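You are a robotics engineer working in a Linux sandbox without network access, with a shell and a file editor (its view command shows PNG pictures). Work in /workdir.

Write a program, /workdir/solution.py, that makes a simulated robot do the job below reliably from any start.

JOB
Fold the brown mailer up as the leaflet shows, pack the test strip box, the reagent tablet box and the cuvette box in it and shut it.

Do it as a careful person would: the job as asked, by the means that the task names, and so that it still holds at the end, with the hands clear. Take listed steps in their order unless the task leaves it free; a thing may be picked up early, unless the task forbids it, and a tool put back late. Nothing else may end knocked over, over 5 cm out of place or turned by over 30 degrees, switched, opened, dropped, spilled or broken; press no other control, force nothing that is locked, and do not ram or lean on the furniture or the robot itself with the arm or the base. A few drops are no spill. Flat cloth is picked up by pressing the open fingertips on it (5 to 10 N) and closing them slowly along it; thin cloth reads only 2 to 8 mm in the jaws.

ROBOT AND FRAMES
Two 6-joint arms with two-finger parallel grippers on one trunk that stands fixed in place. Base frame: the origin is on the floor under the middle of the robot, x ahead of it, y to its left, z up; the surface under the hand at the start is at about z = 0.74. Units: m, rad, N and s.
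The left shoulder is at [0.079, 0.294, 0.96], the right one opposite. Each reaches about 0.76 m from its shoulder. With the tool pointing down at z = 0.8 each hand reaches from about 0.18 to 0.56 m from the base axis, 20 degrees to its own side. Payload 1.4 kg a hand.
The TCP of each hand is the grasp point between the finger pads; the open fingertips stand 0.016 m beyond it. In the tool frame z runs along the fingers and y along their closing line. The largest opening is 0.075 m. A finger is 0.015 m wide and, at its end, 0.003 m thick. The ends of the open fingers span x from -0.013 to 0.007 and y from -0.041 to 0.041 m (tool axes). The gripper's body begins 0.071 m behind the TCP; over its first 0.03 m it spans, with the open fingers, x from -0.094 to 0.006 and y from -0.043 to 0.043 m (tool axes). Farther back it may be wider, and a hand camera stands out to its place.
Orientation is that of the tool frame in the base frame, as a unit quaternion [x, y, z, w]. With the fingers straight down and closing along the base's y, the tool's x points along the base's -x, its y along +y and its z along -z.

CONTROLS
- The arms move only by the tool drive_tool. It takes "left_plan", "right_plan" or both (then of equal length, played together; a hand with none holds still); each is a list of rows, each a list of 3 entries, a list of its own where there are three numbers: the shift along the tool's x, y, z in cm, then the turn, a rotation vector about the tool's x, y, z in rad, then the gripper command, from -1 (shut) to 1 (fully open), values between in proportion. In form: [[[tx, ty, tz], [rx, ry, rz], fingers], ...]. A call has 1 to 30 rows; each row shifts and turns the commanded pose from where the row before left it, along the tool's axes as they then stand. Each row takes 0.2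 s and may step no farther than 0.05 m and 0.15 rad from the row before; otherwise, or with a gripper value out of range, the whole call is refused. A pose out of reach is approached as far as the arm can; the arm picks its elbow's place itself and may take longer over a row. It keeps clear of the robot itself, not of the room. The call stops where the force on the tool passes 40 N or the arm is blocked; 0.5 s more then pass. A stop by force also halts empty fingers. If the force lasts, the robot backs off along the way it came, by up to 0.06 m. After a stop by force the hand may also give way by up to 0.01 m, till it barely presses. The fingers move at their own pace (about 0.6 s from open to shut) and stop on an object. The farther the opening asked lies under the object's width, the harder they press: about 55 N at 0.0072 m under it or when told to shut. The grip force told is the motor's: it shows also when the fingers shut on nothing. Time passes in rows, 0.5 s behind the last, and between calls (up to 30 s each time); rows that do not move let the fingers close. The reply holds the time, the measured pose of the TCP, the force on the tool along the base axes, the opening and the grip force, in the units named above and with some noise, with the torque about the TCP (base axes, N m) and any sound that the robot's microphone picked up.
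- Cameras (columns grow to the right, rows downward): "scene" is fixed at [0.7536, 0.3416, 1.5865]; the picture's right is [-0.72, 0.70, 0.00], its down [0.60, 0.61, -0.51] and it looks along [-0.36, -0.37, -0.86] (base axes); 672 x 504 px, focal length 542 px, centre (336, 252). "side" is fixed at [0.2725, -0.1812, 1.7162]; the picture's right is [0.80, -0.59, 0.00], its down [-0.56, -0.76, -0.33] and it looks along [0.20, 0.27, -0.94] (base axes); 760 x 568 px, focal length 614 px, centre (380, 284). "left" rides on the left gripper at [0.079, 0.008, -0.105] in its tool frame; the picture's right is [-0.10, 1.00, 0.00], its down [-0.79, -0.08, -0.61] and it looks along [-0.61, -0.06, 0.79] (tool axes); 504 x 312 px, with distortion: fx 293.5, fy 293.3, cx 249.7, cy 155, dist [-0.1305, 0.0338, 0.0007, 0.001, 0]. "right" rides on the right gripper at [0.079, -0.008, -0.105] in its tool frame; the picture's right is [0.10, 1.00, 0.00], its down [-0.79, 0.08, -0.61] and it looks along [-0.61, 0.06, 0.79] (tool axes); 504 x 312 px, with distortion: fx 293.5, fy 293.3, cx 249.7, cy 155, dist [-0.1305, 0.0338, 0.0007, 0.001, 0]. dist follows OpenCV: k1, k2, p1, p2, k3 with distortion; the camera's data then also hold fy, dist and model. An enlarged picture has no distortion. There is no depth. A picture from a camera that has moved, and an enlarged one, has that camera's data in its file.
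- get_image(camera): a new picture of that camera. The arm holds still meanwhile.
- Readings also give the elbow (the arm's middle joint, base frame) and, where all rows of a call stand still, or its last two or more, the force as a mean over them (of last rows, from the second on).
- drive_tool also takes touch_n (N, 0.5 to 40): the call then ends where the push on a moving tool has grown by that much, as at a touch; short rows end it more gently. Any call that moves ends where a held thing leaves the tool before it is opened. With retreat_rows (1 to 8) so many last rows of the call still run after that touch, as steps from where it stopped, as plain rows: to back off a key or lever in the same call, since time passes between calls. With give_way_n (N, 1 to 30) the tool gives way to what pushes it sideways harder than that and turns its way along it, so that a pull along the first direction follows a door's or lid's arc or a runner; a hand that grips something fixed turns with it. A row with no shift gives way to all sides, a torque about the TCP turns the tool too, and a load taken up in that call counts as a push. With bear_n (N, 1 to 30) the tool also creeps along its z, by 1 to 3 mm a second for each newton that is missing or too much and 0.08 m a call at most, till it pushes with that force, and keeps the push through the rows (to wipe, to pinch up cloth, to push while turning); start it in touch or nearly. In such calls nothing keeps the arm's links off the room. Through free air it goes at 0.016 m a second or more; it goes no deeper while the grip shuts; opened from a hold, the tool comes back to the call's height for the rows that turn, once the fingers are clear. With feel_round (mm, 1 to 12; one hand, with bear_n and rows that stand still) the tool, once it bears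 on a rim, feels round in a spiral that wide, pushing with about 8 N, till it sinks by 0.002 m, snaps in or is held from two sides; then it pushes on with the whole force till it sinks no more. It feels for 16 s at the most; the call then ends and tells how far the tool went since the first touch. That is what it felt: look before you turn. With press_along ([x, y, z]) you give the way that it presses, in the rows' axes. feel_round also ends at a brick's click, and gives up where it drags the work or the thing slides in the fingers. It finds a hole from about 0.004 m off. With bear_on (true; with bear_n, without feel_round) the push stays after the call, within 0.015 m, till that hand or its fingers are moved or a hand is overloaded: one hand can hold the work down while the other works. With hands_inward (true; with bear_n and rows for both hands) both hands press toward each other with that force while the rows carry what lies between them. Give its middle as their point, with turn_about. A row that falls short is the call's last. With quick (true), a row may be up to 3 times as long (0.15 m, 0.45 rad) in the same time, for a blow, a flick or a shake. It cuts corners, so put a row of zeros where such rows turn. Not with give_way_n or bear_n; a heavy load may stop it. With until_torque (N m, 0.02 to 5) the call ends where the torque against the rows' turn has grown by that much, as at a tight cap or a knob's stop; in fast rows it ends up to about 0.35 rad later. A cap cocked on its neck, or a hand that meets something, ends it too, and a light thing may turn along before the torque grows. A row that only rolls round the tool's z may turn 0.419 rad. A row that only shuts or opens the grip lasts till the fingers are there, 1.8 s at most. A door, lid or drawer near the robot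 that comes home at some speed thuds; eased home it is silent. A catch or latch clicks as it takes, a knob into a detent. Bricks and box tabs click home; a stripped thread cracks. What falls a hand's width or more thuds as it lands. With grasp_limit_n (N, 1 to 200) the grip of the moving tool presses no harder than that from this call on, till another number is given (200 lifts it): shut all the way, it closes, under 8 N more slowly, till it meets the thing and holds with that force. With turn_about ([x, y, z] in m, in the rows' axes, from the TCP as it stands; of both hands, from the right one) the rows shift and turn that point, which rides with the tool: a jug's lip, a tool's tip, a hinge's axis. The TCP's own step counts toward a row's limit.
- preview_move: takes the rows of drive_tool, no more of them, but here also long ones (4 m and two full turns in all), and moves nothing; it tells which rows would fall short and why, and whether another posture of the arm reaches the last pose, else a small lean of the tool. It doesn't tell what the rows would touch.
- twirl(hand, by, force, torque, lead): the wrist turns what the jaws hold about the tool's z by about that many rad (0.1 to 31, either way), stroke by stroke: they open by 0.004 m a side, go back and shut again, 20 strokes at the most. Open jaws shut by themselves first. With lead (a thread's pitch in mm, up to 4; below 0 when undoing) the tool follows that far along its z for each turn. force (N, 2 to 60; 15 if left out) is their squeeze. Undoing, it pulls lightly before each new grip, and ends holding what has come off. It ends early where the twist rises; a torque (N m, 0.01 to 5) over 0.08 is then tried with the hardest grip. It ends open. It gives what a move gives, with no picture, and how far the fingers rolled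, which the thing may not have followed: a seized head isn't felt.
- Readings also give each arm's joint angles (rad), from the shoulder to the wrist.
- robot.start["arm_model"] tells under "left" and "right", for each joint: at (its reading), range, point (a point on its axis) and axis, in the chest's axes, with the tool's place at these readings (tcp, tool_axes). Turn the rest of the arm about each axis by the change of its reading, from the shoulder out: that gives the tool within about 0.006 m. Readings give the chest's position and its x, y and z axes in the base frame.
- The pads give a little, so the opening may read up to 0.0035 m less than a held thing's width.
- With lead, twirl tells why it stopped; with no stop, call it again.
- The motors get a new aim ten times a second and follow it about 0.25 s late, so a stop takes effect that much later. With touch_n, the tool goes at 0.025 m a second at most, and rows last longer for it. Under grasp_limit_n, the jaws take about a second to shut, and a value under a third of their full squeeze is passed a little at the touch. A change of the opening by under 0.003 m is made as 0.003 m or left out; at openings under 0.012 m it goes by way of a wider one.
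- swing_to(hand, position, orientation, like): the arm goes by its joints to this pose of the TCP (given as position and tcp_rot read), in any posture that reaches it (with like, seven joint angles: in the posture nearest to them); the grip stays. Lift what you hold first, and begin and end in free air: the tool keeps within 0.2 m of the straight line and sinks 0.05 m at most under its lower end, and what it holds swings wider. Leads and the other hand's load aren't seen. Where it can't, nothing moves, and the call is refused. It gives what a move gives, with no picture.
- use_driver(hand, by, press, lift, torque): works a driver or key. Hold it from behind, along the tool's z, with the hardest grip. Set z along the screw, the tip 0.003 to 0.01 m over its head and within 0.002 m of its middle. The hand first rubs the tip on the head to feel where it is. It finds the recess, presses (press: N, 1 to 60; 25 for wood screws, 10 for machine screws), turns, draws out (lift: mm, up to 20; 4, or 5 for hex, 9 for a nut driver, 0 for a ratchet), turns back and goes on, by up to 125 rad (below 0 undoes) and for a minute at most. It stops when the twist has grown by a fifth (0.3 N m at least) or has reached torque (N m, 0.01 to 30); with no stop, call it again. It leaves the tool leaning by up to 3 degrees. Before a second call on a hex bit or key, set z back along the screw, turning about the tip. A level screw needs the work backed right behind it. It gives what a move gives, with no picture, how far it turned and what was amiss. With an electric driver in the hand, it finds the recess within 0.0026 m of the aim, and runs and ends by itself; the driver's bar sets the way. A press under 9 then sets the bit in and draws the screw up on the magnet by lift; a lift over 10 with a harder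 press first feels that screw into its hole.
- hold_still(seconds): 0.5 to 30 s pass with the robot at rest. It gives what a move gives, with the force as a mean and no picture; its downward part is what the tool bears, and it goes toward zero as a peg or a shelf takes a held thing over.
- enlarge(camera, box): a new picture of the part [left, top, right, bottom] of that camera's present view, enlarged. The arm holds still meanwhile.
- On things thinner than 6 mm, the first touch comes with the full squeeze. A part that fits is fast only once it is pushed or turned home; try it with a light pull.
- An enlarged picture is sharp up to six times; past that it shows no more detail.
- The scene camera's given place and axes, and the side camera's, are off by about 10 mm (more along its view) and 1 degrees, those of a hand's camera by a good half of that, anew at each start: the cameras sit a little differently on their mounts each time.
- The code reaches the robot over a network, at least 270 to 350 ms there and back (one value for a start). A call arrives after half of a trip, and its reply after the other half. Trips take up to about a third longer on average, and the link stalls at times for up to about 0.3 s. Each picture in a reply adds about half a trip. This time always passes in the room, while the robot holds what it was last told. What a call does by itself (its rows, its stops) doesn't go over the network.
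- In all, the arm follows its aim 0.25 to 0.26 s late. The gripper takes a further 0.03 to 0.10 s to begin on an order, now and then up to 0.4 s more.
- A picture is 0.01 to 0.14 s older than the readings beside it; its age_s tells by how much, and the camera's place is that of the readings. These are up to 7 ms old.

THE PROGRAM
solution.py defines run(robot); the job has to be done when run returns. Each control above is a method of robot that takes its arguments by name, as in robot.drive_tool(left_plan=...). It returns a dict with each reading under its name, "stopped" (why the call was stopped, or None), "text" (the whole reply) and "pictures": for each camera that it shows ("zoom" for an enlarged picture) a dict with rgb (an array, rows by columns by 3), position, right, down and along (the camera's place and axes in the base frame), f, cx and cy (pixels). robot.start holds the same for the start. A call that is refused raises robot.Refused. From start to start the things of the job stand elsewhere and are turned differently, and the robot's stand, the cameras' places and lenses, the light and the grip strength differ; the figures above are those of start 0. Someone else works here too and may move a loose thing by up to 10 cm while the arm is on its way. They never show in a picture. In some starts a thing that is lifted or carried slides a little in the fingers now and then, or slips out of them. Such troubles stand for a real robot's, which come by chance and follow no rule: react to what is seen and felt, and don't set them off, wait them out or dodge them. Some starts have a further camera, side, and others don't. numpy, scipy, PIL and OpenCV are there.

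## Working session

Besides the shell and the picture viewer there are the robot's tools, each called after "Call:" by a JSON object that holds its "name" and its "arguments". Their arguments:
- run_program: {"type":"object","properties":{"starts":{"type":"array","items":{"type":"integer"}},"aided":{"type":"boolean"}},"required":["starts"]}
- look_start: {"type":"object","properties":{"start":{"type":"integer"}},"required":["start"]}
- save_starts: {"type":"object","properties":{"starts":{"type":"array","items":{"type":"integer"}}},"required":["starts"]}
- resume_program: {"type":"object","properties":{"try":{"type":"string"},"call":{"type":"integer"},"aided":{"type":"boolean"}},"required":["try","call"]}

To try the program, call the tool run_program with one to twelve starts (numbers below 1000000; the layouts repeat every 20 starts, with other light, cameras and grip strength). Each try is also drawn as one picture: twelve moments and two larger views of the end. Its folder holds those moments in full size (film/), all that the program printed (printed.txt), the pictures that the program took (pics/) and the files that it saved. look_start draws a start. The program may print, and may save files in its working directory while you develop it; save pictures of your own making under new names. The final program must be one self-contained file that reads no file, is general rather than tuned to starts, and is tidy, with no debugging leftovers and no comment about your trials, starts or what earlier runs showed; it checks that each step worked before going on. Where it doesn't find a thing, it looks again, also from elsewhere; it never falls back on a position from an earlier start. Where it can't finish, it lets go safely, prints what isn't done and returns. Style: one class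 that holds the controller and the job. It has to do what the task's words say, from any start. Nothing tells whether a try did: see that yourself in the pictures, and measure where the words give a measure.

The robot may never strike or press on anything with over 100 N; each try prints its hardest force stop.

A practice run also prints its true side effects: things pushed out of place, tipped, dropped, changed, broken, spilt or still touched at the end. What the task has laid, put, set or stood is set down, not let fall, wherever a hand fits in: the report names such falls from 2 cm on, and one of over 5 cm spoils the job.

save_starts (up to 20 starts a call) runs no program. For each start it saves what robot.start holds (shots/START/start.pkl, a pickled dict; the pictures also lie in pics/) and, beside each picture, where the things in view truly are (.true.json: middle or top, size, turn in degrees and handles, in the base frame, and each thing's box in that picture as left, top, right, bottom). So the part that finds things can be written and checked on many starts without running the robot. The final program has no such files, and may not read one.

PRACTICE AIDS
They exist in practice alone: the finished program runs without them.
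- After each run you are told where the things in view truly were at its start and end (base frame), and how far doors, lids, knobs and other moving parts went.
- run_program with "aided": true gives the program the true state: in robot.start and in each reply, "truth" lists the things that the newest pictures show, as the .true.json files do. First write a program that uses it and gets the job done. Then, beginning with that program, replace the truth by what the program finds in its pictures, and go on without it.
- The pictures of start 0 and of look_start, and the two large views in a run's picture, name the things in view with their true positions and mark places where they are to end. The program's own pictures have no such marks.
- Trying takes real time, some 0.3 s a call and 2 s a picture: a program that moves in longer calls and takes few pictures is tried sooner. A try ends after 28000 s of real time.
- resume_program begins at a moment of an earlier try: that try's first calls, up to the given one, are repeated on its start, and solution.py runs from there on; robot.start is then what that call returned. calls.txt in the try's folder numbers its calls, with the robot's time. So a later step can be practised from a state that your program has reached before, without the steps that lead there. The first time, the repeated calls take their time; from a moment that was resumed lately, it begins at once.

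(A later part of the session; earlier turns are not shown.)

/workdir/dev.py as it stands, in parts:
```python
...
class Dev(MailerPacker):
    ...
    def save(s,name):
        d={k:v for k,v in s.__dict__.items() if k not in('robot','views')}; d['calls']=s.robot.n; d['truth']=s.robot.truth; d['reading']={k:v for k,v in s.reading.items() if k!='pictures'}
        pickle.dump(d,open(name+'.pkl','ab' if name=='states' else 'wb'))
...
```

Call:
{"name": "run_program", "arguments": {"starts": [160,161,162,163,168,169,170,171]}}

```text
start 160: the program ran to its end; ended at 1081 s after 597 calls; force stops 0; side effects: none; picture: runs/110_start160/film.png
truly, at the start (base frame, m): brown mailer middle [0.381, 0.035, 0.741], turned -109.0 degrees; test strip box middle [0.588, 0.28, 0.748], turned 170.0 degrees; brown mailer inside top [0.385, 0.033, 0.743], turned -109.0 degrees; reagent tablet box middle [0.62, 0.202, 0.749], turned 89.0 degrees; cuvette box middle [0.45, -0.307, 0.748], turned -36.0 degrees; brown mailer right outer wall middle [0.34, -0.088, 0.741], turned to -0.0 degrees (shut 90.0, open 0.0); brown mailer right wall top middle [0.329, -0.12, 0.741], turned to 0.0 degrees (shut 90.0, open 0.0); brown mailer left front ear middle [0.34, 0.174, 0.741], turned to -0.0 degrees (shut 90.0, open 0.0); brown mailer right inner wall middle [0.318, -0.151, 0.741], turned to 0.0 degrees (shut 90.0, open 0.0); brown mailer right front ear middle [0.264, -0.051, 0.741], turned to -0.0 degrees (shut 90.0, open 0.0); brown mailer right back ear middle [0.422, -0.104, 0.741], turned to 0.0 degrees (shut 90.0, open 0.0); brown mailer left wall top middle [0.432, 0.189, 0.741], turned to 0.0 degrees (shut 90.0, open 0.0); brown mailer left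 outer wall middle [0.422, 0.157, 0.741], turned to -0.0 degrees (shut 90.0, open 0.0); brown mailer left inner wall middle [0.443, 0.221, 0.741], turned to 0.0 degrees (shut 90.0, open 0.0); brown mailer front wall middle [0.301, 0.061, 0.741], turned to 0.0 degrees (shut 90.0, open 0.0); brown mailer back wall middle [0.461, 0.008, 0.741], turned to -0.0 degrees (shut 90.0, open 0.0)
truly, at the end (base frame, m): brown mailer middle [0.397, -0.003, 0.741], turned -87.0 degrees; test strip box middle [0.393, 0.052, 0.751], turned 93.0 degrees; reagent tablet box middle [0.401, -0.001, 0.752], turned 93.0 degrees; cuvette box middle [0.402, -0.058, 0.751], turned -88.0 degrees; brown mailer left wall top middle [0.391, 0.092, 0.803], turned to 80.9 degrees (shut 90.0, open 0.0); brown mailer right wall top middle [0.402, -0.098, 0.803], turned to 80.8 degrees (shut 90.0, open 0.0); brown mailer left front ear middle [0.36, 0.091, 0.771], turned to 89.5 degrees (shut 90.0, open 0.0); brown mailer right front ear middle [0.372, -0.099, 0.771], turned to 89.5 degrees (shut 90.0, open 0.0); brown mailer left outer wall middle [0.391, 0.096, 0.772], turned to 89.6 degrees (shut 90.0, open 0.0); brown mailer left lid wing middle [0.392, 0.083, 0.778], turned to 92.4 degrees (shut 90.0, open 0.0); brown mailer left inner wall middle [0.391, 0.089, 0.774], turned to 98.3 degrees (shut 90.0, open 0.0); brown mailer right lid wing middle [0.402, -0.089, 0.778], turned to 91.1 degrees (shut 90.0, open 0.0); brown mailer right outer wall middle [0.402, -0.101, 0.772], turned to 89.6 degrees (shut 90.0, open 0.0); brown mailer right inner wall middle [0.402, -0.094, 0.774], turned to 98.4 degrees (shut 90.0, open 0.0); brown mailer left back ear middle [0.42, 0.094, 0.77], turned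 to 89.5 degrees (shut 90.0, open 0.0); brown mailer lid middle [0.397, -0.003, 0.801], turned to 90.6 degrees (shut 90.0, open 0.0)
truly, parts that move: brown mailer right outer wall turns from 90 (shut) to 0 (open) degrees: -0 at the start, -0.1 to 90.4 on the way, 89.6 at the end; brown mailer right wall top turns from 90 (shut) to 0 (open) degrees: 0 at the start, 0 to 98 on the way, 80.8 at the end; brown mailer left front ear turns from 90 (shut) to 0 (open) degrees: -0 at the start, -26.1 to 152.2 on the way, 89.5 at the end; brown mailer right inner wall turns from 90 (shut) to 0 (open) degrees: 0 at the start, 0 to 109.6 on the way, 98.4 at the end; brown mailer right front ear turns from 90 (shut) to 0 (open) degrees: -0 at the start, -26.1 to 150.1 on the way, 89.5 at the end; brown mailer right back ear turns from 90 (shut) to 0 (open) degrees: 0 at the start, -25.6 to 143.5 on the way, 89.5 at the end; brown mailer left wall top turns from 90 (shut) to 0 (open) degrees: 0 at the start, 0 to 97 on the way, 80.9 at the end; brown mailer left outer wall turns from 90 (shut) to 0 (open) degrees: -0 at the start, -0.1 to 90.4 on the way, 89.6 at the end
Done: find the mailer.
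Done: make room for folding.
Done: prise the back wall up.
Done: lift the back wall.
Done: prise the front wall up.
Done: fold the front wall.
Done: fold the back wall.
Done: fold the left front ear in.
Done: fold the right front ear in.
Done: fold the left back ear in.
Done: fold the right back ear in.
Done: roll the left wall.
Done: roll the right wall.
Done: pack the test strip box.
Done: pack the reagent tablet box.
Done: pack the cuvette box.
Done: fold the flap.
Done: fold the left wing.
Done: fold the right wing.
Done: shut the lid.
Done: take the hands away.
The mailer is folded, packed and shut.

start 161: the program ran to its end; ended at 1058 s after 572 calls; force stops 0; side effects: none; picture: runs/110_start161/film.png
truly, at the start (base frame, m): brown mailer middle [0.279, 0.124, 0.741], turned -82.0 degrees; test strip box middle [0.519, 0.338, 0.748], turned 40.0 degrees; brown mailer inside top [0.283, 0.125, 0.743], turned -82.0 degrees; reagent tablet box middle [0.411, 0.412, 0.749], turned 118.0 degrees; cuvette box middle [0.346, -0.202, 0.748], turned -82.0 degrees; brown mailer right outer wall middle [0.297, -0.004, 0.741], turned to -0.0 degrees (shut 90.0, open 0.0); brown mailer left back ear middle [0.344, 0.253, 0.741], turned to 0.0 degrees (shut 90.0, open 0.0); brown mailer right front ear middle [0.214, -0.005, 0.741], turned to -0.0 degrees (shut 90.0, open 0.0); brown mailer right wall top middle [0.302, -0.037, 0.741], turned to 0.0 degrees (shut 90.0, open 0.0); brown mailer left wall top middle [0.255, 0.285, 0.741], turned to 0.0 degrees (shut 90.0, open 0.0); brown mailer left inner wall middle [0.251, 0.318, 0.741], turned to 0.0 degrees (shut 90.0, open 0.0); brown mailer left outer wall middle [0.26, 0.252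, 0.741], turned to -0.0 degrees (shut 90.0, open 0.0); brown mailer right inner wall middle [0.307, -0.07, 0.741], turned to 0.0 degrees (shut 90.0, open 0.0); brown mailer right back ear middle [0.378, 0.018, 0.741], turned to 0.0 degrees (shut 90.0, open 0.0); brown mailer front wall middle [0.195, 0.112, 0.741], turned to -0.0 degrees (shut 90.0, open 0.0); brown mailer left lid wing middle [0.429, 0.256, 0.741], turned to 0.0 degrees (shut 90.0, open 0.0)
truly, at the end (base frame, m): brown mailer middle [0.375, 0.013, 0.741], turned -83.0 degrees; test strip box middle [0.372, 0.069, 0.751], turned 97.0 degrees; cuvette box middle [0.377, -0.043, 0.751], turned -84.0 degrees; brown mailer left wall top middle [0.364, 0.107, 0.803], turned to 80.4 degrees (shut 90.0, open 0.0); brown mailer left front ear middle [0.333, 0.104, 0.771], turned to 89.5 degrees (shut 90.0, open 0.0); brown mailer right wall top middle [0.386, -0.082, 0.803], turned to 80.7 degrees (shut 90.0, open 0.0); brown mailer left lid wing middle [0.365, 0.099, 0.778], turned to 91.1 degrees (shut 90.0, open 0.0); brown mailer left outer wall middle [0.363, 0.111, 0.772], turned to 89.6 degrees (shut 90.0, open 0.0); brown mailer left inner wall middle [0.364, 0.104, 0.774], turned to 98.8 degrees (shut 90.0, open 0.0); brown mailer left back ear middle [0.393, 0.111, 0.77], turned to 89.5 degrees (shut 90.0, open 0.0); brown mailer right front ear middle [0.356, -0.085, 0.771], turned to 89.5 degrees (shut 90.0, open 0.0); brown mailer right outer wall middle [0.387, -0.085, 0.772], turned to 89.6 degrees (shut 90.0, open 0.0); brown mailer right lid wing middle [0.386, -0.073, 0.778], turned to 91.7 degrees (shut 90.0, open 0.0); brown mailer right inner wall middle [0.386, -0.078, 0.774],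 turned to 98.5 degrees (shut 90.0, open 0.0); brown mailer lid middle [0.375, 0.013, 0.801], turned to 90.8 degrees (shut 90.0, open 0.0); brown mailer front wall middle [0.321, 0.006, 0.772], turned to 89.1 degrees (shut 90.0, open 0.0)
truly, parts that move: brown mailer right outer wall turns from 90 (shut) to 0 (open) degrees: -0 at the start, -0.1 to 90.4 on the way, 89.6 at the end; brown mailer left back ear turns from 90 (shut) to 0 (open) degrees: 0 at the start, -10.9 to 145.8 on the way, 89.5 at the end; brown mailer right front ear turns from 90 (shut) to 0 (open) degrees: -0 at the start, -23.6 to 155.3 on the way, 89.5 at the end; brown mailer right wall top turns from 90 (shut) to 0 (open) degrees: 0 at the start, 0 to 98.1 on the way, 80.7 at the end; brown mailer left wall top turns from 90 (shut) to 0 (open) degrees: 0 at the start, 0 to 97.6 on the way, 80.4 at the end; brown mailer left inner wall turns from 90 (shut) to 0 (open) degrees: 0 at the start, 0 to 109.7 on the way, 98.8 at the end; brown mailer left outer wall turns from 90 (shut) to 0 (open) degrees: -0 at the start, -0 to 90.4 on the way, 89.6 at the end; brown mailer right inner wall turns from 90 (shut) to 0 (open) degrees: 0 at the start, 0 to 106.3 on the way, 98.5 at the end
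Done: find the mailer.
Done: make room for folding.
Done: prise the back wall up.
Done: lift the back wall.
Done: prise the front wall up.
Done: fold the front wall.
Done: fold the back wall.
Done: fold the left front ear in.
Done: fold the right front ear in.
Done: fold the left back ear in.
Done: fold the right back ear in.
Done: roll the left wall.
Done: roll the right wall.
Done: pack the test strip box.
Done: pack the reagent tablet box.
Done: pack the cuvette box.
Done: fold the flap.
Done: fold the left wing.
Done: fold the right wing.
Done: shut the lid.
Done: take the hands away.
The mailer is folded, packed and shut.

start 162: the program ran to its end; ended at 1070 s after 562 calls; force stops 1, the hardest at 42 N; side effects: none; picture: runs/110_start162/film.png
truly, at the start (base frame, m): brown mailer middle [0.39, 0.005, 0.741], turned -73.0 degrees; test strip box middle [0.538, 0.283, 0.748], turned 91.0 degrees; brown mailer inside top [0.394, 0.006, 0.743], turned -73.0 degrees; reagent tablet box middle [0.669, 0.327, 0.749], turned -153.0 degrees; cuvette box middle [0.361, -0.331, 0.748], turned -63.0 degrees; brown mailer left inner wall middle [0.332, 0.192, 0.741], turned to 0.0 degrees (shut 90.0, open 0.0); brown mailer right front ear middle [0.346, -0.133, 0.741], turned to -0.0 degrees (shut 90.0, open 0.0); brown mailer left wall top middle [0.342, 0.16, 0.741], turned to 0.0 degrees (shut 90.0, open 0.0); brown mailer left outer wall middle [0.352, 0.128, 0.741], turned to -0.0 degrees (shut 90.0, open 0.0); brown mailer front wall middle [0.31, -0.02, 0.741], turned to -0.0 degrees (shut 90.0, open 0.0); brown mailer right outer wall middle [0.429, -0.119, 0.741], turned to -0.0 degrees (shut 90.0, open 0.0); brown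 mailer left back ear middle [0.435, 0.143, 0.741], turned to 0.0 degrees (shut 90.0, open 0.0); brown mailer right wall top middle [0.439, -0.151, 0.741], turned to 0.0 degrees (shut 90.0, open 0.0); brown mailer left front ear middle [0.276, 0.093, 0.741], turned to -0.0 degrees (shut 90.0, open 0.0); brown mailer right inner wall middle [0.448, -0.183, 0.741], turned to 0.0 degrees (shut 90.0, open 0.0); brown mailer left lid wing middle [0.518, 0.159, 0.741], turned to 0.0 degrees (shut 90.0, open 0.0)
truly, at the end (base frame, m): brown mailer middle [0.368, 0.013, 0.741], turned -88.0 degrees; test strip box middle [0.371, 0.069, 0.751], turned 91.0 degrees; brown mailer inside top [0.372, 0.013, 0.743], turned -88.0 degrees; reagent tablet box middle [0.371, 0.013, 0.752], turned -90.0 degrees; cuvette box middle [0.368, -0.044, 0.751], turned -88.0 degrees; brown mailer left wall top middle [0.365, 0.108, 0.803], turned to 80.9 degrees (shut 90.0, open 0.0); brown mailer right wall top middle [0.372, -0.083, 0.803], turned to 80.8 degrees (shut 90.0, open 0.0); brown mailer left front ear middle [0.335, 0.107, 0.771], turned to 89.5 degrees (shut 90.0, open 0.0); brown mailer left lid wing middle [0.366, 0.1, 0.778], turned to 90.1 degrees (shut 90.0, open 0.0); brown mailer left outer wall middle [0.365, 0.111, 0.772], turned to 89.6 degrees (shut 90.0, open 0.0); brown mailer left inner wall middle [0.366, 0.104, 0.774], turned to 98.4 degrees (shut 90.0, open 0.0); brown mailer right front ear middle [0.341, -0.083, 0.771], turned to 89.5 degrees (shut 90.0, open 0.0); brown mailer right outer wall middle [0.372, -0.086, 0.772], turned to 89.6 degrees (shut 90.0, open 0.0); brown mailer right lid wing middle [0.372, -0.073, 0.778], turned to 92.3 degrees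 (shut 90.0, open 0.0); brown mailer right inner wall middle [0.371, -0.079, 0.774], turned to 98.4 degrees (shut 90.0, open 0.0); brown mailer left back ear middle [0.395, 0.109, 0.77], turned to 89.5 degrees (shut 90.0, open 0.0)
truly, parts that move: brown mailer left inner wall turns from 90 (shut) to 0 (open) degrees: 0 at the start, 0 to 108.6 on the way, 98.4 at the end; brown mailer right front ear turns from 90 (shut) to 0 (open) degrees: -0 at the start, -26.3 to 154.7 on the way, 89.5 at the end; brown mailer left wall top turns from 90 (shut) to 0 (open) degrees: 0 at the start, 0 to 98.1 on the way, 80.9 at the end; brown mailer left outer wall turns from 90 (shut) to 0 (open) degrees: -0 at the start, -0 to 90.4 on the way, 89.6 at the end; brown mailer front wall turns from 90 (shut) to 0 (open) degrees: -0 at the start, -0 to 145.9 on the way, 89.1 at the end; brown mailer right outer wall turns from 90 (shut) to 0 (open) degrees: -0 at the start, -0.1 to 90.4 on the way, 89.6 at the end; brown mailer left back ear turns from 90 (shut) to 0 (open) degrees: 0 at the start, -12.2 to 145.7 on the way, 89.5 at the end; brown mailer right wall top turns from 90 (shut) to 0 (open) degrees: 0 at the start, 0 to 98 on the way, 80.8 at the end
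Done: find the mailer.
Done: make room for folding.
Done: prise the back wall up.
Done: lift the back wall.
Done: prise the front wall up.
Done: fold the front wall.
Done: fold the back wall.
Done: fold the left front ear in.
Done: fold the right front ear in.
Done: fold the left back ear in.
Done: fold the right back ear in.
Done: roll the left wall.
Done: roll the right wall.
Done: pack the test strip box.
Done: pack the reagent tablet box.
Done: pack the cuvette box.
Done: fold the flap.
Done: fold the left wing.
Done: fold the right wing.
Done: shut the lid.
Done: take the hands away.
The mailer is folded, packed and shut.

start 163: the program ran to its end; ended at 1150 s after 622 calls; force stops 0; side effects: none; picture: runs/110_start163/film.png
truly, at the start (base frame, m): brown mailer middle [0.392, 0.032, 0.741], turned -99.0 degrees; test strip box middle [0.428, 0.415, 0.748], turned 83.0 degrees; brown mailer inside top [0.396, 0.031, 0.743], turned -99.0 degrees; reagent tablet box middle [0.361, 0.322, 0.749], turned 73.0 degrees; cuvette box middle [0.469, -0.207, 0.748], turned 155.0 degrees; brown mailer right front ear middle [0.292, -0.073, 0.741], turned to -0.0 degrees (shut 90.0, open 0.0); brown mailer front wall middle [0.309, 0.045, 0.741], turned to 0.0 degrees (shut 90.0, open 0.0); brown mailer right outer wall middle [0.372, -0.096, 0.741], turned to -0.0 degrees (shut 90.0, open 0.0); brown mailer right wall top middle [0.367, -0.129, 0.741], turned to 0.0 degrees (shut 90.0, open 0.0); brown mailer right inner wall middle [0.362, -0.162, 0.741], turned to 0.0 degrees (shut 90.0, open 0.0); brown mailer left front ear middle [0.329, 0.162, 0.741], turned to -0.0 degrees (shut 90.0, open 0.0); brown mailer left inner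 wall middle [0.423, 0.225, 0.741], turned to 0.0 degrees (shut 90.0, open 0.0); brown mailer left wall top middle [0.418, 0.193, 0.741], turned to 0.0 degrees (shut 90.0, open 0.0); brown mailer right back ear middle [0.456, -0.099, 0.741], turned to 0.0 degrees (shut 90.0, open 0.0); brown mailer left outer wall middle [0.412, 0.159, 0.741], turned to -0.0 degrees (shut 90.0, open 0.0); brown mailer back wall middle [0.476, 0.018, 0.741], turned to -0.0 degrees (shut 90.0, open 0.0)
truly, at the end (base frame, m): brown mailer middle [0.378, 0.005, 0.741], turned -86.0 degrees; test strip box middle [0.381, 0.061, 0.751], turned 94.0 degrees; brown mailer inside top [0.382, 0.005, 0.743], turned -86.0 degrees; reagent tablet box middle [0.382, 0.006, 0.752], turned 92.0 degrees; cuvette box middle [0.381, -0.048, 0.751], turned 94.0 degrees; brown mailer left wall top middle [0.371, 0.1, 0.803], turned to 80.9 degrees (shut 90.0, open 0.0); brown mailer right wall top middle [0.386, -0.09, 0.803], turned to 81.7 degrees (shut 90.0, open 0.0); brown mailer left front ear middle [0.34, 0.097, 0.771], turned to 89.5 degrees (shut 90.0, open 0.0); brown mailer right front ear middle [0.355, -0.092, 0.771], turned to 89.5 degrees (shut 90.0, open 0.0); brown mailer left outer wall middle [0.371, 0.103, 0.772], turned to 89.6 degrees (shut 90.0, open 0.0); brown mailer left lid wing middle [0.372, 0.091, 0.778], turned to 91.4 degrees (shut 90.0, open 0.0); brown mailer left inner wall middle [0.371, 0.096, 0.774], turned to 98.3 degrees (shut 90.0, open 0.0); brown mailer right outer wall middle [0.386, -0.093, 0.772], turned to 89.6 degrees (shut 90.0, open 0.0); brown mailer right lid wing middle [0.386, -0.081, 0.778], turned to 92.5 degrees (shut 90.0, open 0.0); brown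 mailer right inner wall middle [0.386, -0.086, 0.774], turned to 97.6 degrees (shut 90.0, open 0.0); brown mailer left back ear middle [0.401, 0.102, 0.77], turned to 89.5 degrees (shut 90.0, open 0.0)
truly, parts that move: brown mailer right front ear turns from 90 (shut) to 0 (open) degrees: -0 at the start, -27.9 to 154.7 on the way, 89.5 at the end; brown mailer front wall turns from 90 (shut) to 0 (open) degrees: 0 at the start, 0 to 146.7 on the way, 89.1 at the end; brown mailer right outer wall turns from 90 (shut) to 0 (open) degrees: -0 at the start, -0.1 to 90.4 on the way, 89.6 at the end; brown mailer right wall top turns from 90 (shut) to 0 (open) degrees: 0 at the start, 0 to 98 on the way, 81.7 at the end; brown mailer right inner wall turns from 90 (shut) to 0 (open) degrees: 0 at the start, 0 to 110.3 on the way, 97.6 at the end; brown mailer left front ear turns from 90 (shut) to 0 (open) degrees: -0 at the start, -27.9 to 147.2 on the way, 89.5 at the end; brown mailer left inner wall turns from 90 (shut) to 0 (open) degrees: 0 at the start, 0 to 109.4 on the way, 98.3 at the end; brown mailer left wall top turns from 90 (shut) to 0 (open) degrees: 0 at the start, 0 to 96.9 on the way, 80.9 at the end
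Done: find the mailer.
Done: make room for folding.
Done: prise the back wall up.
Done: lift the back wall.
Done: prise the front wall up.
Done: fold the front wall.
Done: fold the back wall.
Done: fold the left front ear in.
Done: fold the right front ear in.
Done: fold the left back ear in.
Done: fold the right back ear in.
Done: roll the left wall.
Done: roll the right wall.
Done: pack the test strip box.
Done: pack the reagent tablet box.
Done: pack the cuvette box.
Done: fold the flap.
Done: fold the left wing.
Done: fold the right wing.
Done: shut the lid.
Done: take the hands away.
The mailer is folded, packed and shut.

start 168: the program ran to its end; ended at 1108 s after 599 calls; force stops 0; side effects: none; picture: runs/110_start168/film.png
truly, at the start (base frame, m): brown mailer middle [0.304, 0.031, 0.741], turned -95.0 degrees; test strip box middle [0.247, 0.391, 0.748], turned -85.0 degrees; brown mailer inside top [0.308, 0.031, 0.743], turned -95.0 degrees; reagent tablet box middle [0.548, 0.32, 0.749], turned 169.0 degrees; cuvette box middle [0.213, -0.333, 0.748], turned 149.0 degrees; brown mailer right outer wall middle [0.293, -0.098, 0.741], turned to -0.0 degrees (shut 90.0, open 0.0); brown mailer right front ear middle [0.211, -0.08, 0.741], turned to -0.0 degrees (shut 90.0, open 0.0); brown mailer front wall middle [0.221, 0.038, 0.741], turned to 0.0 degrees (shut 90.0, open 0.0); brown mailer right wall top middle [0.29, -0.131, 0.741], turned to 0.0 degrees (shut 90.0, open 0.0); brown mailer right back ear middle [0.377, -0.095, 0.741], turned to 0.0 degrees (shut 90.0, open 0.0); brown mailer right inner wall middle [0.287, -0.164, 0.741], turned to 0.0 degrees (shut 90.0, open 0.0); brown mailer back wall middle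 [0.389, 0.023, 0.741], turned to -0.0 degrees (shut 90.0, open 0.0); brown mailer left outer wall middle [0.316, 0.159, 0.741], turned to -0.0 degrees (shut 90.0, open 0.0); brown mailer left wall top middle [0.319, 0.193, 0.741], turned to 0.0 degrees (shut 90.0, open 0.0); brown mailer left front ear middle [0.232, 0.156, 0.741], turned to -0.0 degrees (shut 90.0, open 0.0); brown mailer left inner wall middle [0.322, 0.226, 0.741], turned to 0.0 degrees (shut 90.0, open 0.0)
truly, at the end (base frame, m): brown mailer middle [0.373, 0.003, 0.741], turned -88.0 degrees; test strip box middle [0.375, 0.06, 0.751], turned -87.0 degrees; cuvette box middle [0.377, -0.051, 0.751], turned 93.0 degrees; brown mailer left wall top middle [0.369, 0.099, 0.803], turned to 80.7 degrees (shut 90.0, open 0.0); brown mailer right wall top middle [0.377, -0.092, 0.803], turned to 81.5 degrees (shut 90.0, open 0.0); brown mailer left front ear middle [0.339, 0.097, 0.771], turned to 89.5 degrees (shut 90.0, open 0.0); brown mailer left outer wall middle [0.369, 0.102, 0.772], turned to 89.6 degrees (shut 90.0, open 0.0); brown mailer left lid wing middle [0.371, 0.09, 0.778], turned to 91.3 degrees (shut 90.0, open 0.0); brown mailer right front ear middle [0.347, -0.093, 0.771], turned to 89.5 degrees (shut 90.0, open 0.0); brown mailer left inner wall middle [0.369, 0.095, 0.774], turned to 98.5 degrees (shut 90.0, open 0.0); brown mailer right outer wall middle [0.377, -0.095, 0.772], turned to 89.6 degrees (shut 90.0, open 0.0); brown mailer right lid wing middle [0.378, -0.082, 0.778], turned to 93.1 degrees (shut 90.0, open 0.0); brown mailer right inner wall middle [0.377, -0.088, 0.774], turned to 97.8 degrees (shut 90.0, open 0.0); brown mailer left back ear middle [0.399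, 0.1, 0.77], turned to 89.5 degrees (shut 90.0, open 0.0); brown mailer lid middle [0.374, 0.003, 0.8], turned to 91.3 degrees (shut 90.0, open 0.0); brown mailer front wall middle [0.319, 0.001, 0.772], turned to 89.2 degrees (shut 90.0, open 0.0)
truly, parts that move: brown mailer right outer wall turns from 90 (shut) to 0 (open) degrees: -0 at the start, -0.1 to 90.4 on the way, 89.6 at the end; brown mailer right front ear turns from 90 (shut) to 0 (open) degrees: -0 at the start, -26.4 to 153 on the way, 89.5 at the end; brown mailer front wall turns from 90 (shut) to 0 (open) degrees: 0 at the start, 0 to 145.9 on the way, 89.2 at the end; brown mailer right wall top turns from 90 (shut) to 0 (open) degrees: 0 at the start, 0 to 98 on the way, 81.5 at the end; brown mailer right back ear turns from 90 (shut) to 0 (open) degrees: 0 at the start, -28 to 142.9 on the way, 89.5 at the end; brown mailer right inner wall turns from 90 (shut) to 0 (open) degrees: 0 at the start, 0 to 109.6 on the way, 97.8 at the end; brown mailer back wall turns from 90 (shut) to 0 (open) degrees: -0 at the start, -0 to 148.4 on the way, 91.2 at the end; brown mailer left outer wall turns from 90 (shut) to 0 (open) degrees: -0 at the start, -0 to 90.4 on the way, 89.6 at the end
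Done: find the mailer.
Done: make room for folding.
Done: prise the back wall up.
Done: lift the back wall.
Done: prise the front wall up.
Done: fold the front wall.
Done: fold the back wall.
Done: fold the left front ear in.
Done: fold the right front ear in.
Done: fold the left back ear in.
Done: fold the right back ear in.
Done: roll the left wall.
Done: roll the right wall.
Done: pack the test strip box.
Done: pack the reagent tablet box.
Done: pack the cuvette box.
Done: fold the flap.
Done: fold the left wing.
Done: fold the right wing.
Done: shut the lid.
Done: take the hands away.
The mailer is folded, packed and shut.

start 169: the program ran to its end; ended at 1098 s after 596 calls; force stops 0; side effects: none; picture: runs/110_start169/film.png
truly, at the start (base frame, m): brown mailer middle [0.273, 0.02, 0.741], turned -97.0 degrees; test strip box middle [0.279, 0.321, 0.748], turned -31.0 degrees; brown mailer inside top [0.277, 0.02, 0.743], turned -97.0 degrees; reagent tablet box middle [0.435, 0.203, 0.749], turned -56.0 degrees; cuvette box middle [0.478, -0.273, 0.748], turned -140.0 degrees; brown mailer left inner wall middle [0.297, 0.215, 0.741], turned to 0.0 degrees (shut 90.0, open 0.0); brown mailer left wall top middle [0.293, 0.182, 0.741], turned to 0.0 degrees (shut 90.0, open 0.0); brown mailer left back ear middle [0.37, 0.128, 0.741], turned to 0.0 degrees (shut 90.0, open 0.0); brown mailer left outer wall middle [0.289, 0.148, 0.741], turned to -0.0 degrees (shut 90.0, open 0.0); brown mailer right outer wall middle [0.257, -0.108, 0.741], turned to -0.0 degrees (shut 90.0, open 0.0); brown mailer right back ear middle [0.341, -0.108, 0.741], turned to 0.0 degrees (shut 90.0, open 0.0); brown mailer right wall top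 middle [0.253, -0.142, 0.741], turned to 0.0 degrees (shut 90.0, open 0.0); brown mailer right front ear middle [0.176, -0.088, 0.741], turned to -0.0 degrees (shut 90.0, open 0.0); brown mailer back wall middle [0.357, 0.01, 0.741], turned to -0.0 degrees (shut 90.0, open 0.0); brown mailer front wall middle [0.189, 0.03, 0.741], turned to 0.0 degrees (shut 90.0, open 0.0); brown mailer left lid wing middle [0.453, 0.108, 0.741], turned to 0.0 degrees (shut 90.0, open 0.0)
truly, at the end (base frame, m): brown mailer middle [0.378, -0.002, 0.741], turned -89.0 degrees; test strip box middle [0.381, 0.054, 0.751], turned -90.0 degrees; reagent tablet box middle [0.382, -0.001, 0.752], turned -89.0 degrees; cuvette box middle [0.38, -0.058, 0.751], turned -89.0 degrees; brown mailer left wall top middle [0.376, 0.093, 0.803], turned to 80.5 degrees (shut 90.0, open 0.0); brown mailer right wall top middle [0.38, -0.097, 0.803], turned to 81.3 degrees (shut 90.0, open 0.0); brown mailer left front ear middle [0.346, 0.092, 0.771], turned to 89.5 degrees (shut 90.0, open 0.0); brown mailer right front ear middle [0.349, -0.098, 0.771], turned to 89.5 degrees (shut 90.0, open 0.0); brown mailer left outer wall middle [0.376, 0.096, 0.772], turned to 89.6 degrees (shut 90.0, open 0.0); brown mailer left lid wing middle [0.377, 0.085, 0.778], turned to 90.6 degrees (shut 90.0, open 0.0); brown mailer left inner wall middle [0.376, 0.089, 0.774], turned to 98.7 degrees (shut 90.0, open 0.0); brown mailer right outer wall middle [0.38, -0.101, 0.772], turned to 89.6 degrees (shut 90.0, open 0.0); brown mailer right lid wing middle [0.381, -0.088, 0.778], turned to 92.2 degrees (shut 90.0, open 0.0); brown mailer right inner wall middle [0.38, -0.094, 0.774], turned to 98.0 degrees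 (shut 90.0, open 0.0); brown mailer left back ear middle [0.406, 0.093, 0.77], turned to 89.5 degrees (shut 90.0, open 0.0); brown mailer lid middle [0.378, -0.002, 0.8], turned to 91.1 degrees (shut 90.0, open 0.0)
truly, parts that move: brown mailer left inner wall turns from 90 (shut) to 0 (open) degrees: 0 at the start, 0 to 109.6 on the way, 98.7 at the end; brown mailer left wall top turns from 90 (shut) to 0 (open) degrees: 0 at the start, 0 to 97.6 on the way, 80.5 at the end; brown mailer left back ear turns from 90 (shut) to 0 (open) degrees: 0 at the start, -10.7 to 147.2 on the way, 89.5 at the end; brown mailer left outer wall turns from 90 (shut) to 0 (open) degrees: -0 at the start, -0.1 to 90.4 on the way, 89.6 at the end; brown mailer right outer wall turns from 90 (shut) to 0 (open) degrees: -0 at the start, -0.1 to 90.4 on the way, 89.6 at the end; brown mailer right back ear turns from 90 (shut) to 0 (open) degrees: 0 at the start, -26.3 to 143.9 on the way, 89.5 at the end; brown mailer right wall top turns from 90 (shut) to 0 (open) degrees: 0 at the start, 0 to 98 on the way, 81.3 at the end; brown mailer right front ear turns from 90 (shut) to 0 (open) degrees: -0 at the start, -27.9 to 151 on the way, 89.5 at the end
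Done: find the mailer.
Done: make room for folding.
Done: prise the back wall up.
Done: lift the back wall.
Done: prise the front wall up.
Done: fold the front wall.
Done: fold the back wall.
Done: fold the left front ear in.
Done: fold the right front ear in.
Done: fold the left back ear in.
Done: fold the right back ear in.
Done: roll the left wall.
Done: roll the right wall.
Done: pack the test strip box.
Done: pack the reagent tablet box.
Done: pack the cuvette box.
Done: fold the flap.
Done: fold the left wing.
Done: fold the right wing.
Done: shut the lid.
Done: take the hands away.
The mailer is folded, packed and shut.

start 170: the program ran to its end; ended at 1061 s after 577 calls; force stops 1, the hardest at 40 N; side effects: none; picture: runs/110_start170/film.png
truly, at the start (base frame, m): brown mailer middle [0.353, 0.018, 0.741], turned -55.0 degrees; test strip box middle [0.402, 0.495, 0.748], turned 142.0 degrees; brown mailer inside top [0.356, 0.02, 0.743], turned -55.0 degrees; reagent tablet box middle [0.535, 0.368, 0.749], turned -17.0 degrees; cuvette box middle [0.565, -0.22, 0.748], turned -134.0 degrees; brown mailer front wall middle [0.284, -0.03, 0.741], turned to 0.0 degrees (shut 90.0, open 0.0); brown mailer right front ear middle [0.352, -0.127, 0.741], turned to -0.0 degrees (shut 90.0, open 0.0); brown mailer left front ear middle [0.217, 0.068, 0.741], turned to -0.0 degrees (shut 90.0, open 0.0); brown mailer right outer wall middle [0.426, -0.088, 0.741], turned to -0.0 degrees (shut 90.0, open 0.0); brown mailer left back ear middle [0.354, 0.163, 0.741], turned to 0.0 degrees (shut 90.0, open 0.0); brown mailer left inner wall middle [0.241, 0.179, 0.741], turned to 0.0 degrees (shut 90.0, open 0.0); brown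 mailer left wall top middle [0.26, 0.152, 0.741], turned to 0.0 degrees (shut 90.0, open 0.0); brown mailer right wall top middle [0.446, -0.116, 0.741], turned to 0.0 degrees (shut 90.0, open 0.0); brown mailer left outer wall middle [0.279, 0.124, 0.741], turned to -0.0 degrees (shut 90.0, open 0.0); brown mailer left lid wing middle [0.428, 0.203, 0.741], turned to 0.0 degrees (shut 90.0, open 0.0); brown mailer back wall middle [0.422, 0.066, 0.741], turned to -0.0 degrees (shut 90.0, open 0.0)
truly, at the end (base frame, m): brown mailer middle [0.374, -0.002, 0.741], turned -89.0 degrees; test strip box middle [0.375, 0.056, 0.751], turned 90.0 degrees; brown mailer inside top [0.378, -0.002, 0.743], turned -89.0 degrees; reagent tablet box middle [0.377, -0.001, 0.752], turned -88.0 degrees; cuvette box middle [0.373, -0.058, 0.751], turned -90.0 degrees; brown mailer right wall top middle [0.377, -0.097, 0.803], turned to 81.6 degrees (shut 90.0, open 0.0); brown mailer left wall top middle [0.372, 0.093, 0.803], turned to 80.5 degrees (shut 90.0, open 0.0); brown mailer right front ear middle [0.346, -0.098, 0.771], turned to 89.5 degrees (shut 90.0, open 0.0); brown mailer left front ear middle [0.341, 0.093, 0.771], turned to 89.5 degrees (shut 90.0, open 0.0); brown mailer right outer wall middle [0.377, -0.1, 0.772], turned to 89.6 degrees (shut 90.0, open 0.0); brown mailer right lid wing middle [0.377, -0.087, 0.778], turned to 93.3 degrees (shut 90.0, open 0.0); brown mailer right inner wall middle [0.377, -0.093, 0.774], turned to 97.7 degrees (shut 90.0, open 0.0); brown mailer left outer wall middle [0.372, 0.097, 0.772], turned to 89.6 degrees (shut 90.0, open 0.0); brown mailer left lid wing middle [0.373, 0.085, 0.778], turned to 90.4 degrees (shut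 90.0, open 0.0); brown mailer left inner wall middle [0.372, 0.09, 0.774], turned to 98.7 degrees (shut 90.0, open 0.0); brown mailer left back ear middle [0.402, 0.094, 0.77], turned to 89.5 degrees (shut 90.0, open 0.0)
truly, parts that move: brown mailer front wall turns from 90 (shut) to 0 (open) degrees: 0 at the start, 0 to 146.4 on the way, 89.2 at the end; brown mailer right front ear turns from 90 (shut) to 0 (open) degrees: -0 at the start, -27.9 to 151.6 on the way, 89.5 at the end; brown mailer left front ear turns from 90 (shut) to 0 (open) degrees: -0 at the start, -27.9 to 155.3 on the way, 89.5 at the end; brown mailer right outer wall turns from 90 (shut) to 0 (open) degrees: -0 at the start, -0.1 to 90.4 on the way, 89.6 at the end; brown mailer left back ear turns from 90 (shut) to 0 (open) degrees: 0 at the start, -11.1 to 143.9 on the way, 89.5 at the end; brown mailer left inner wall turns from 90 (shut) to 0 (open) degrees: 0 at the start, 0 to 109.6 on the way, 98.7 at the end; brown mailer left wall top turns from 90 (shut) to 0 (open) degrees: 0 at the start, 0 to 97.8 on the way, 80.5 at the end; brown mailer right wall top turns from 90 (shut) to 0 (open) degrees: 0 at the start, 0 to 98.1 on the way, 81.6 at the end
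Done: find the mailer.
Done: make room for folding.
Done: prise the back wall up.
Done: lift the back wall.
Done: prise the front wall up.
Done: fold the front wall.
Done: fold the back wall.
Done: fold the left front ear in.
Done: fold the right front ear in.
Done: fold the left back ear in.
Done: fold the right back ear in.
Done: roll the left wall.
Done: roll the right wall.
Done: pack the test strip box.
Done: pack the reagent tablet box.
Done: pack the cuvette box.
Done: fold the flap.
Done: fold the left wing.
Done: fold the right wing.
Done: shut the lid.
Done: take the hands away.
The mailer is folded, packed and shut.

start 171: the program ran to its end; ended at 1056 s after 587 calls; force stops 0; side effects: none; picture: runs/110_start171/film.png
truly, at the start (base frame, m): brown mailer middle [0.418, -0.092, 0.741], turned -89.0 degrees; test strip box middle [0.448, 0.309, 0.748], turned -9.0 degrees; brown mailer inside top [0.422, -0.092, 0.743], turned -89.0 degrees; reagent tablet box middle [0.318, 0.213, 0.749], turned 28.0 degrees; cuvette box middle [0.583, -0.319, 0.748], turned -175.0 degrees; brown mailer front wall middle [0.333, -0.094, 0.741], turned to 0.0 degrees (shut 90.0, open 0.0); brown mailer right front ear middle [0.337, -0.212, 0.741], turned to -0.0 degrees (shut 90.0, open 0.0); brown mailer left front ear middle [0.332, 0.025, 0.741], turned to -0.0 degrees (shut 90.0, open 0.0); brown mailer right outer wall middle [0.421, -0.221, 0.741], turned to -0.0 degrees (shut 90.0, open 0.0); brown mailer right wall top middle [0.422, -0.254, 0.741], turned to 0.0 degrees (shut 90.0, open 0.0); brown mailer left wall top middle [0.414, 0.071, 0.741], turned to 0.0 degrees (shut 90.0, open 0.0); brown mailer left inner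 wall middle [0.413, 0.104, 0.741], turned to 0.0 degrees (shut 90.0, open 0.0); brown mailer left outer wall middle [0.415, 0.037, 0.741], turned to -0.0 degrees (shut 90.0, open 0.0); brown mailer right inner wall middle [0.422, -0.288, 0.741], turned to 0.0 degrees (shut 90.0, open 0.0); brown mailer back wall middle [0.502, -0.09, 0.741], turned to -0.0 degrees (shut 90.0, open 0.0); brown mailer right back ear middle [0.504, -0.208, 0.741], turned to 0.0 degrees (shut 90.0, open 0.0)
truly, at the end (base frame, m): brown mailer middle [0.367, -0.017, 0.741], turned -88.0 degrees; test strip box middle [0.37, 0.04, 0.751], turned -87.0 degrees; brown mailer inside top [0.371, -0.017, 0.743], turned -88.0 degrees; reagent tablet box middle [0.374, -0.017, 0.752], turned 92.0 degrees; cuvette box middle [0.372, -0.072, 0.751], turned -88.0 degrees; brown mailer right wall top middle [0.371, -0.112, 0.803], turned to 80.9 degrees (shut 90.0, open 0.0); brown mailer left wall top middle [0.364, 0.078, 0.803], turned to 80.7 degrees (shut 90.0, open 0.0); brown mailer right front ear middle [0.34, -0.113, 0.771], turned to 89.5 degrees (shut 90.0, open 0.0); brown mailer right lid wing middle [0.371, -0.103, 0.779], turned to 91.6 degrees (shut 90.0, open 0.0); brown mailer right outer wall middle [0.371, -0.115, 0.772], turned to 89.6 degrees (shut 90.0, open 0.0); brown mailer right inner wall middle [0.371, -0.108, 0.774], turned to 98.4 degrees (shut 90.0, open 0.0); brown mailer left front ear middle [0.333, 0.077, 0.771], turned to 89.5 degrees (shut 90.0, open 0.0); brown mailer left outer wall middle [0.364, 0.082, 0.772], turned to 89.6 degrees (shut 90.0, open 0.0); brown mailer left lid wing middle [0.365, 0.07, 0.779], turned to 91.4 degrees (shut 90.0, open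 0.0); brown mailer left inner wall middle [0.364, 0.075, 0.774], turned to 98.5 degrees (shut 90.0, open 0.0); brown mailer right back ear middle [0.4, -0.111, 0.77], turned to 89.5 degrees (shut 90.0, open 0.0)
truly, parts that move: brown mailer front wall turns from 90 (shut) to 0 (open) degrees: 0 at the start, 0 to 144.3 on the way, 89.2 at the end; brown mailer right front ear turns from 90 (shut) to 0 (open) degrees: -0 at the start, -21.9 to 152.1 on the way, 89.5 at the end; brown mailer left front ear turns from 90 (shut) to 0 (open) degrees: -0 at the start, -21.9 to 151.4 on the way, 89.5 at the end; brown mailer right outer wall turns from 90 (shut) to 0 (open) degrees: -0 at the start, -0.1 to 90.4 on the way, 89.6 at the end; brown mailer right wall top turns from 90 (shut) to 0 (open) degrees: 0 at the start, 0 to 98.3 on the way, 80.9 at the end; brown mailer left wall top turns from 90 (shut) to 0 (open) degrees: 0 at the start, 0 to 97.6 on the way, 80.7 at the end; brown mailer left inner wall turns from 90 (shut) to 0 (open) degrees: 0 at the start, 0 to 109.3 on the way, 98.5 at the end; brown mailer left outer wall turns from 90 (shut) to 0 (open) degrees: -0 at the start, -0.1 to 90.4 on the way, 89.6 at the end
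Done: find the mailer.
Done: make room for folding.
Done: prise the back wall up.
Done: lift the back wall.
Done: prise the front wall up.
Done: fold the front wall.
Done: fold the back wall.
Done: fold the left front ear in.
Done: fold the right front ear in.
Done: fold the left back ear in.
Done: fold the right back ear in.
Done: roll the left wall.
Done: roll the right wall.
Done: pack the test strip box.
Done: pack the reagent tablet box.
Done: pack the cuvette box.
Done: fold the flap.
Done: fold the left wing.
Done: fold the right wing.
Done: shut the lid.
Done: take the hands away.
The mailer is folded, packed and shut.
```

```bash
cd /workdir; cat > /tmp/mk.py <<'E'
import os,re
from PIL import Image, ImageDraw
runs=['109_start172','109_start176','110_start161','110_start168']
W,H=420,260
sheet=Image.new('RGB',(W*4,H*len(runs)))
for r,name in enumerate(runs):
    d=f'runs/{name}/pics'
    fs=sorted([f for f in os.listdir(d) if f.endswith('.png')],key=lambda f:int(f.split('_')[0]))
    sel=fs[-12:-6]
    sel=[sel[0],sel[1],sel[4],sel[5]]
    for c,f in enumerate(sel):
        im=Image.open(f'{d}/{f}').convert('RGB').resize((W,H))
        ImageDraw.Draw(im).text((4,4),f'{name} {f}',fill=(255,255,0))
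        sheet.paste(im,(c*W,r*H))
sheet.save('/tmp/check_inside.png')
E
python3 /tmp/mk.py
```

```text
(no output)
```

View /tmp/check_inside.png

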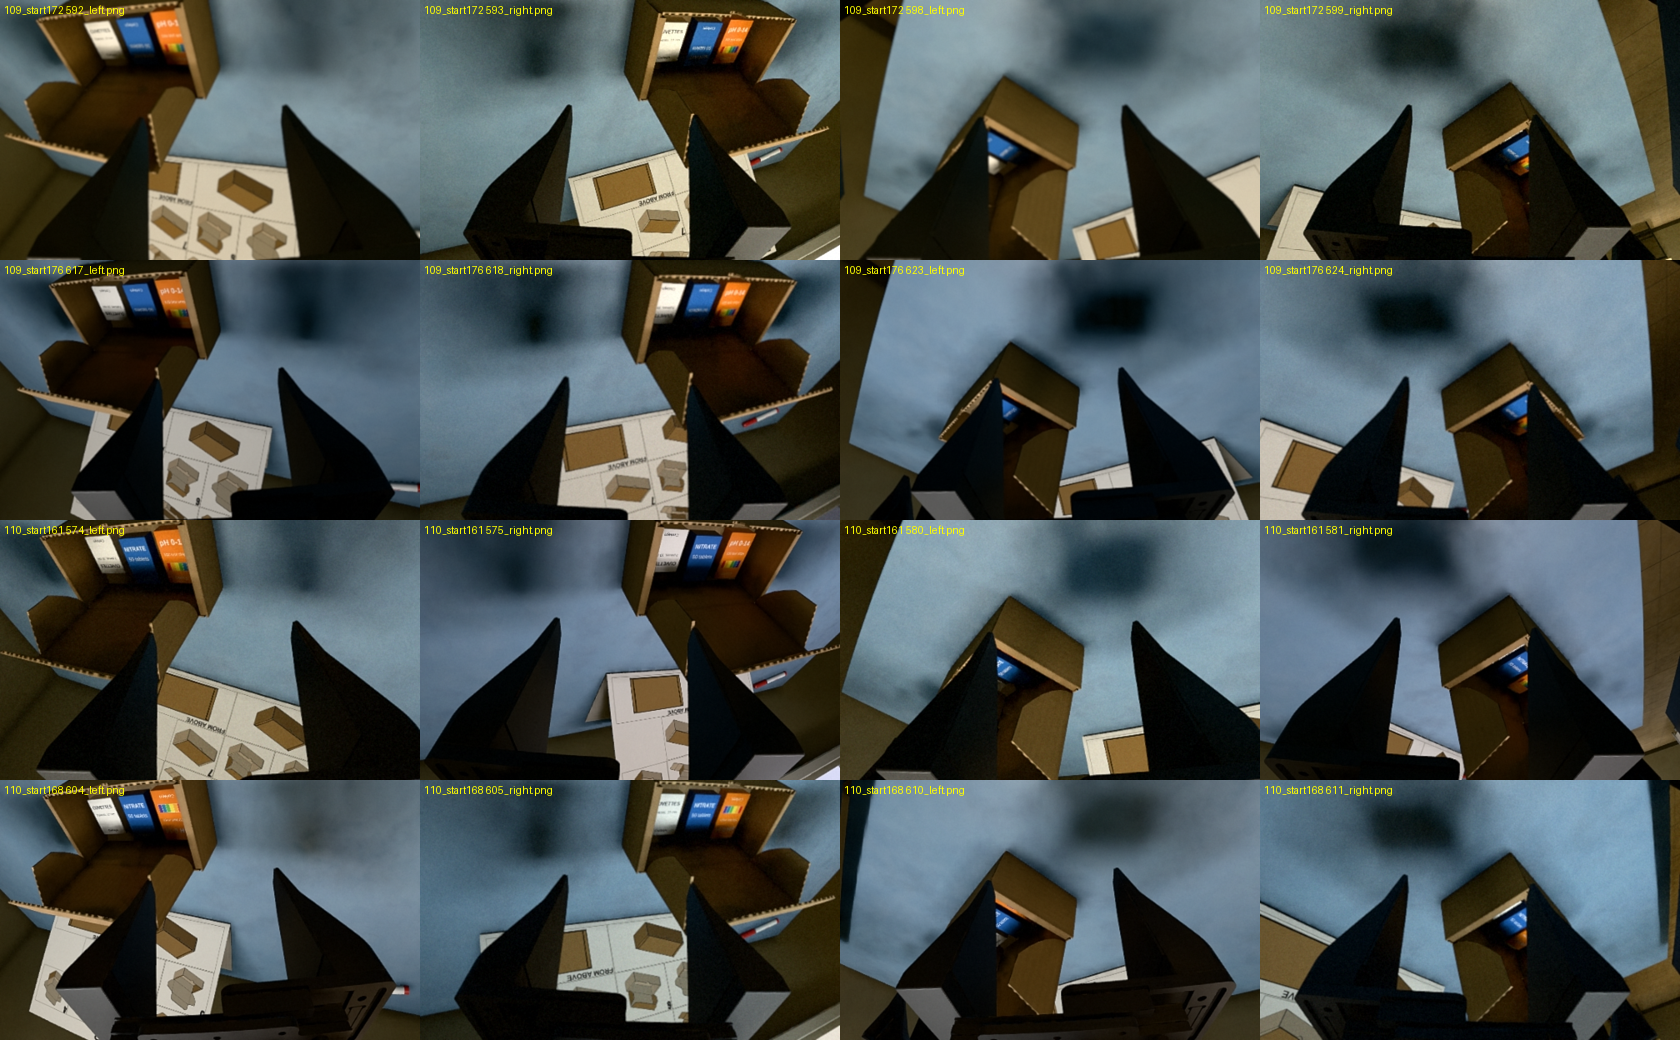

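```bash
cd /workdir; cmp solution.py runs/110_start171/solution.py && echo "same as tested"; grep -n "^import\|^from\|^class\|^def " solution.py | head -60; echo ---; grep -n -i "open(\|truth\|pickle\|imwrite\|\.save\|debug\|trial\|start [0-9]\|earlier run\|TODO" solution.py; echo ---; grep -n "print(" solution.py; python3 -m pyflakes solution.py 2>/dev/null | head
```

```text
same as tested
6:import contextlib
7:import itertools
8:from functools import partial
10:import cv2
11:import numpy as np
12:from scipy.optimize import least_squares
13:from scipy.spatial.transform import Rotation
64:def blank_panels():
97:def turn(vector):
102:def turn_vector(matrix):
106:def about(axis, degrees):
110:def cos_sin(degrees):
114:def attitude(heading, lean_u=0, lean_v=0):
119:def stance(hand, tip, angles, opening=None, push=None):
126:def shifted(station, shift):
130:def backed(station, distance):
134:def closing_line(tool, toward):
139:def frame_of(place):
144:def panel_frames(folds):
156:def on_panel(name, point, folds):
162:def chain(arm, joints):
173:def true_chain(arm, joints, errors):
186:def solve_joints(forward, tcp, tool, joints):
199:def rows_between(starts, ends, step, spin):
210:def within_limits(arm, tcp, tool, joints, wrist_stop):
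223:def nominal_arm(model, chest):
232:def rim_samples(spacing=4.0):
253:def to_pixels(view, points):
265:def project(view, points):
269:def nudged(view, change):
276:def sample(image, pixels):
281:def own_fingers(rgb):
291:def brownness(rgb):
303:def box_colour(view, name, leeway):
324:def find_boxes(view, name):
357:def distinct(found):
366:def share_inside(view, name, place):
373:def on_level(view, pixel, height):
382:def from_above(view, xs, ys):
390:def footprint(place, xs, ys):
400:def find_blank(views):
417:def free_depth(views, place):
425:def free_sides(views):
432:def against_table(view, depth):
441:def placed_frames(place, folds):
446:def silhouette(view, frames):
475:def covered_card(views, place, folds):
491:def rough_fit(views, place, folds, creases=()):
512:def wide_fit(views, place, folds):
518:def card_edges(brown, pixels, normals, reach):
531:def fit_mailer(views, place, folds, place_doubt, fold_doubts=None, camera_doubt=(0.2, 0.7), reach=30):
578:def fingertip_pixel(light, pixel):
593:class Trouble(Exception):
597:class Interrupted(Trouble):
601:class Slipped(Interrupted):
605:class MailerPacker:
1525:def run(robot):
---
---
390:def footprint(place, xs, ys):
407:        inside = footprint(np.array([0, 0, yaw]), around, around)
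421:    free = (table | (cv2.dilate(footprint(place, xs, ys), np.ones((7, 7))) > 0)).mean(1) > 0.5
1519:                print(f'Could not {text}: {trouble}. Not done:', ', '.join(text for text, _ in steps[number:]))
1521:            print(f'Done: {text}.')
1522:        print('The mailer is folded, packed and shut.')
```

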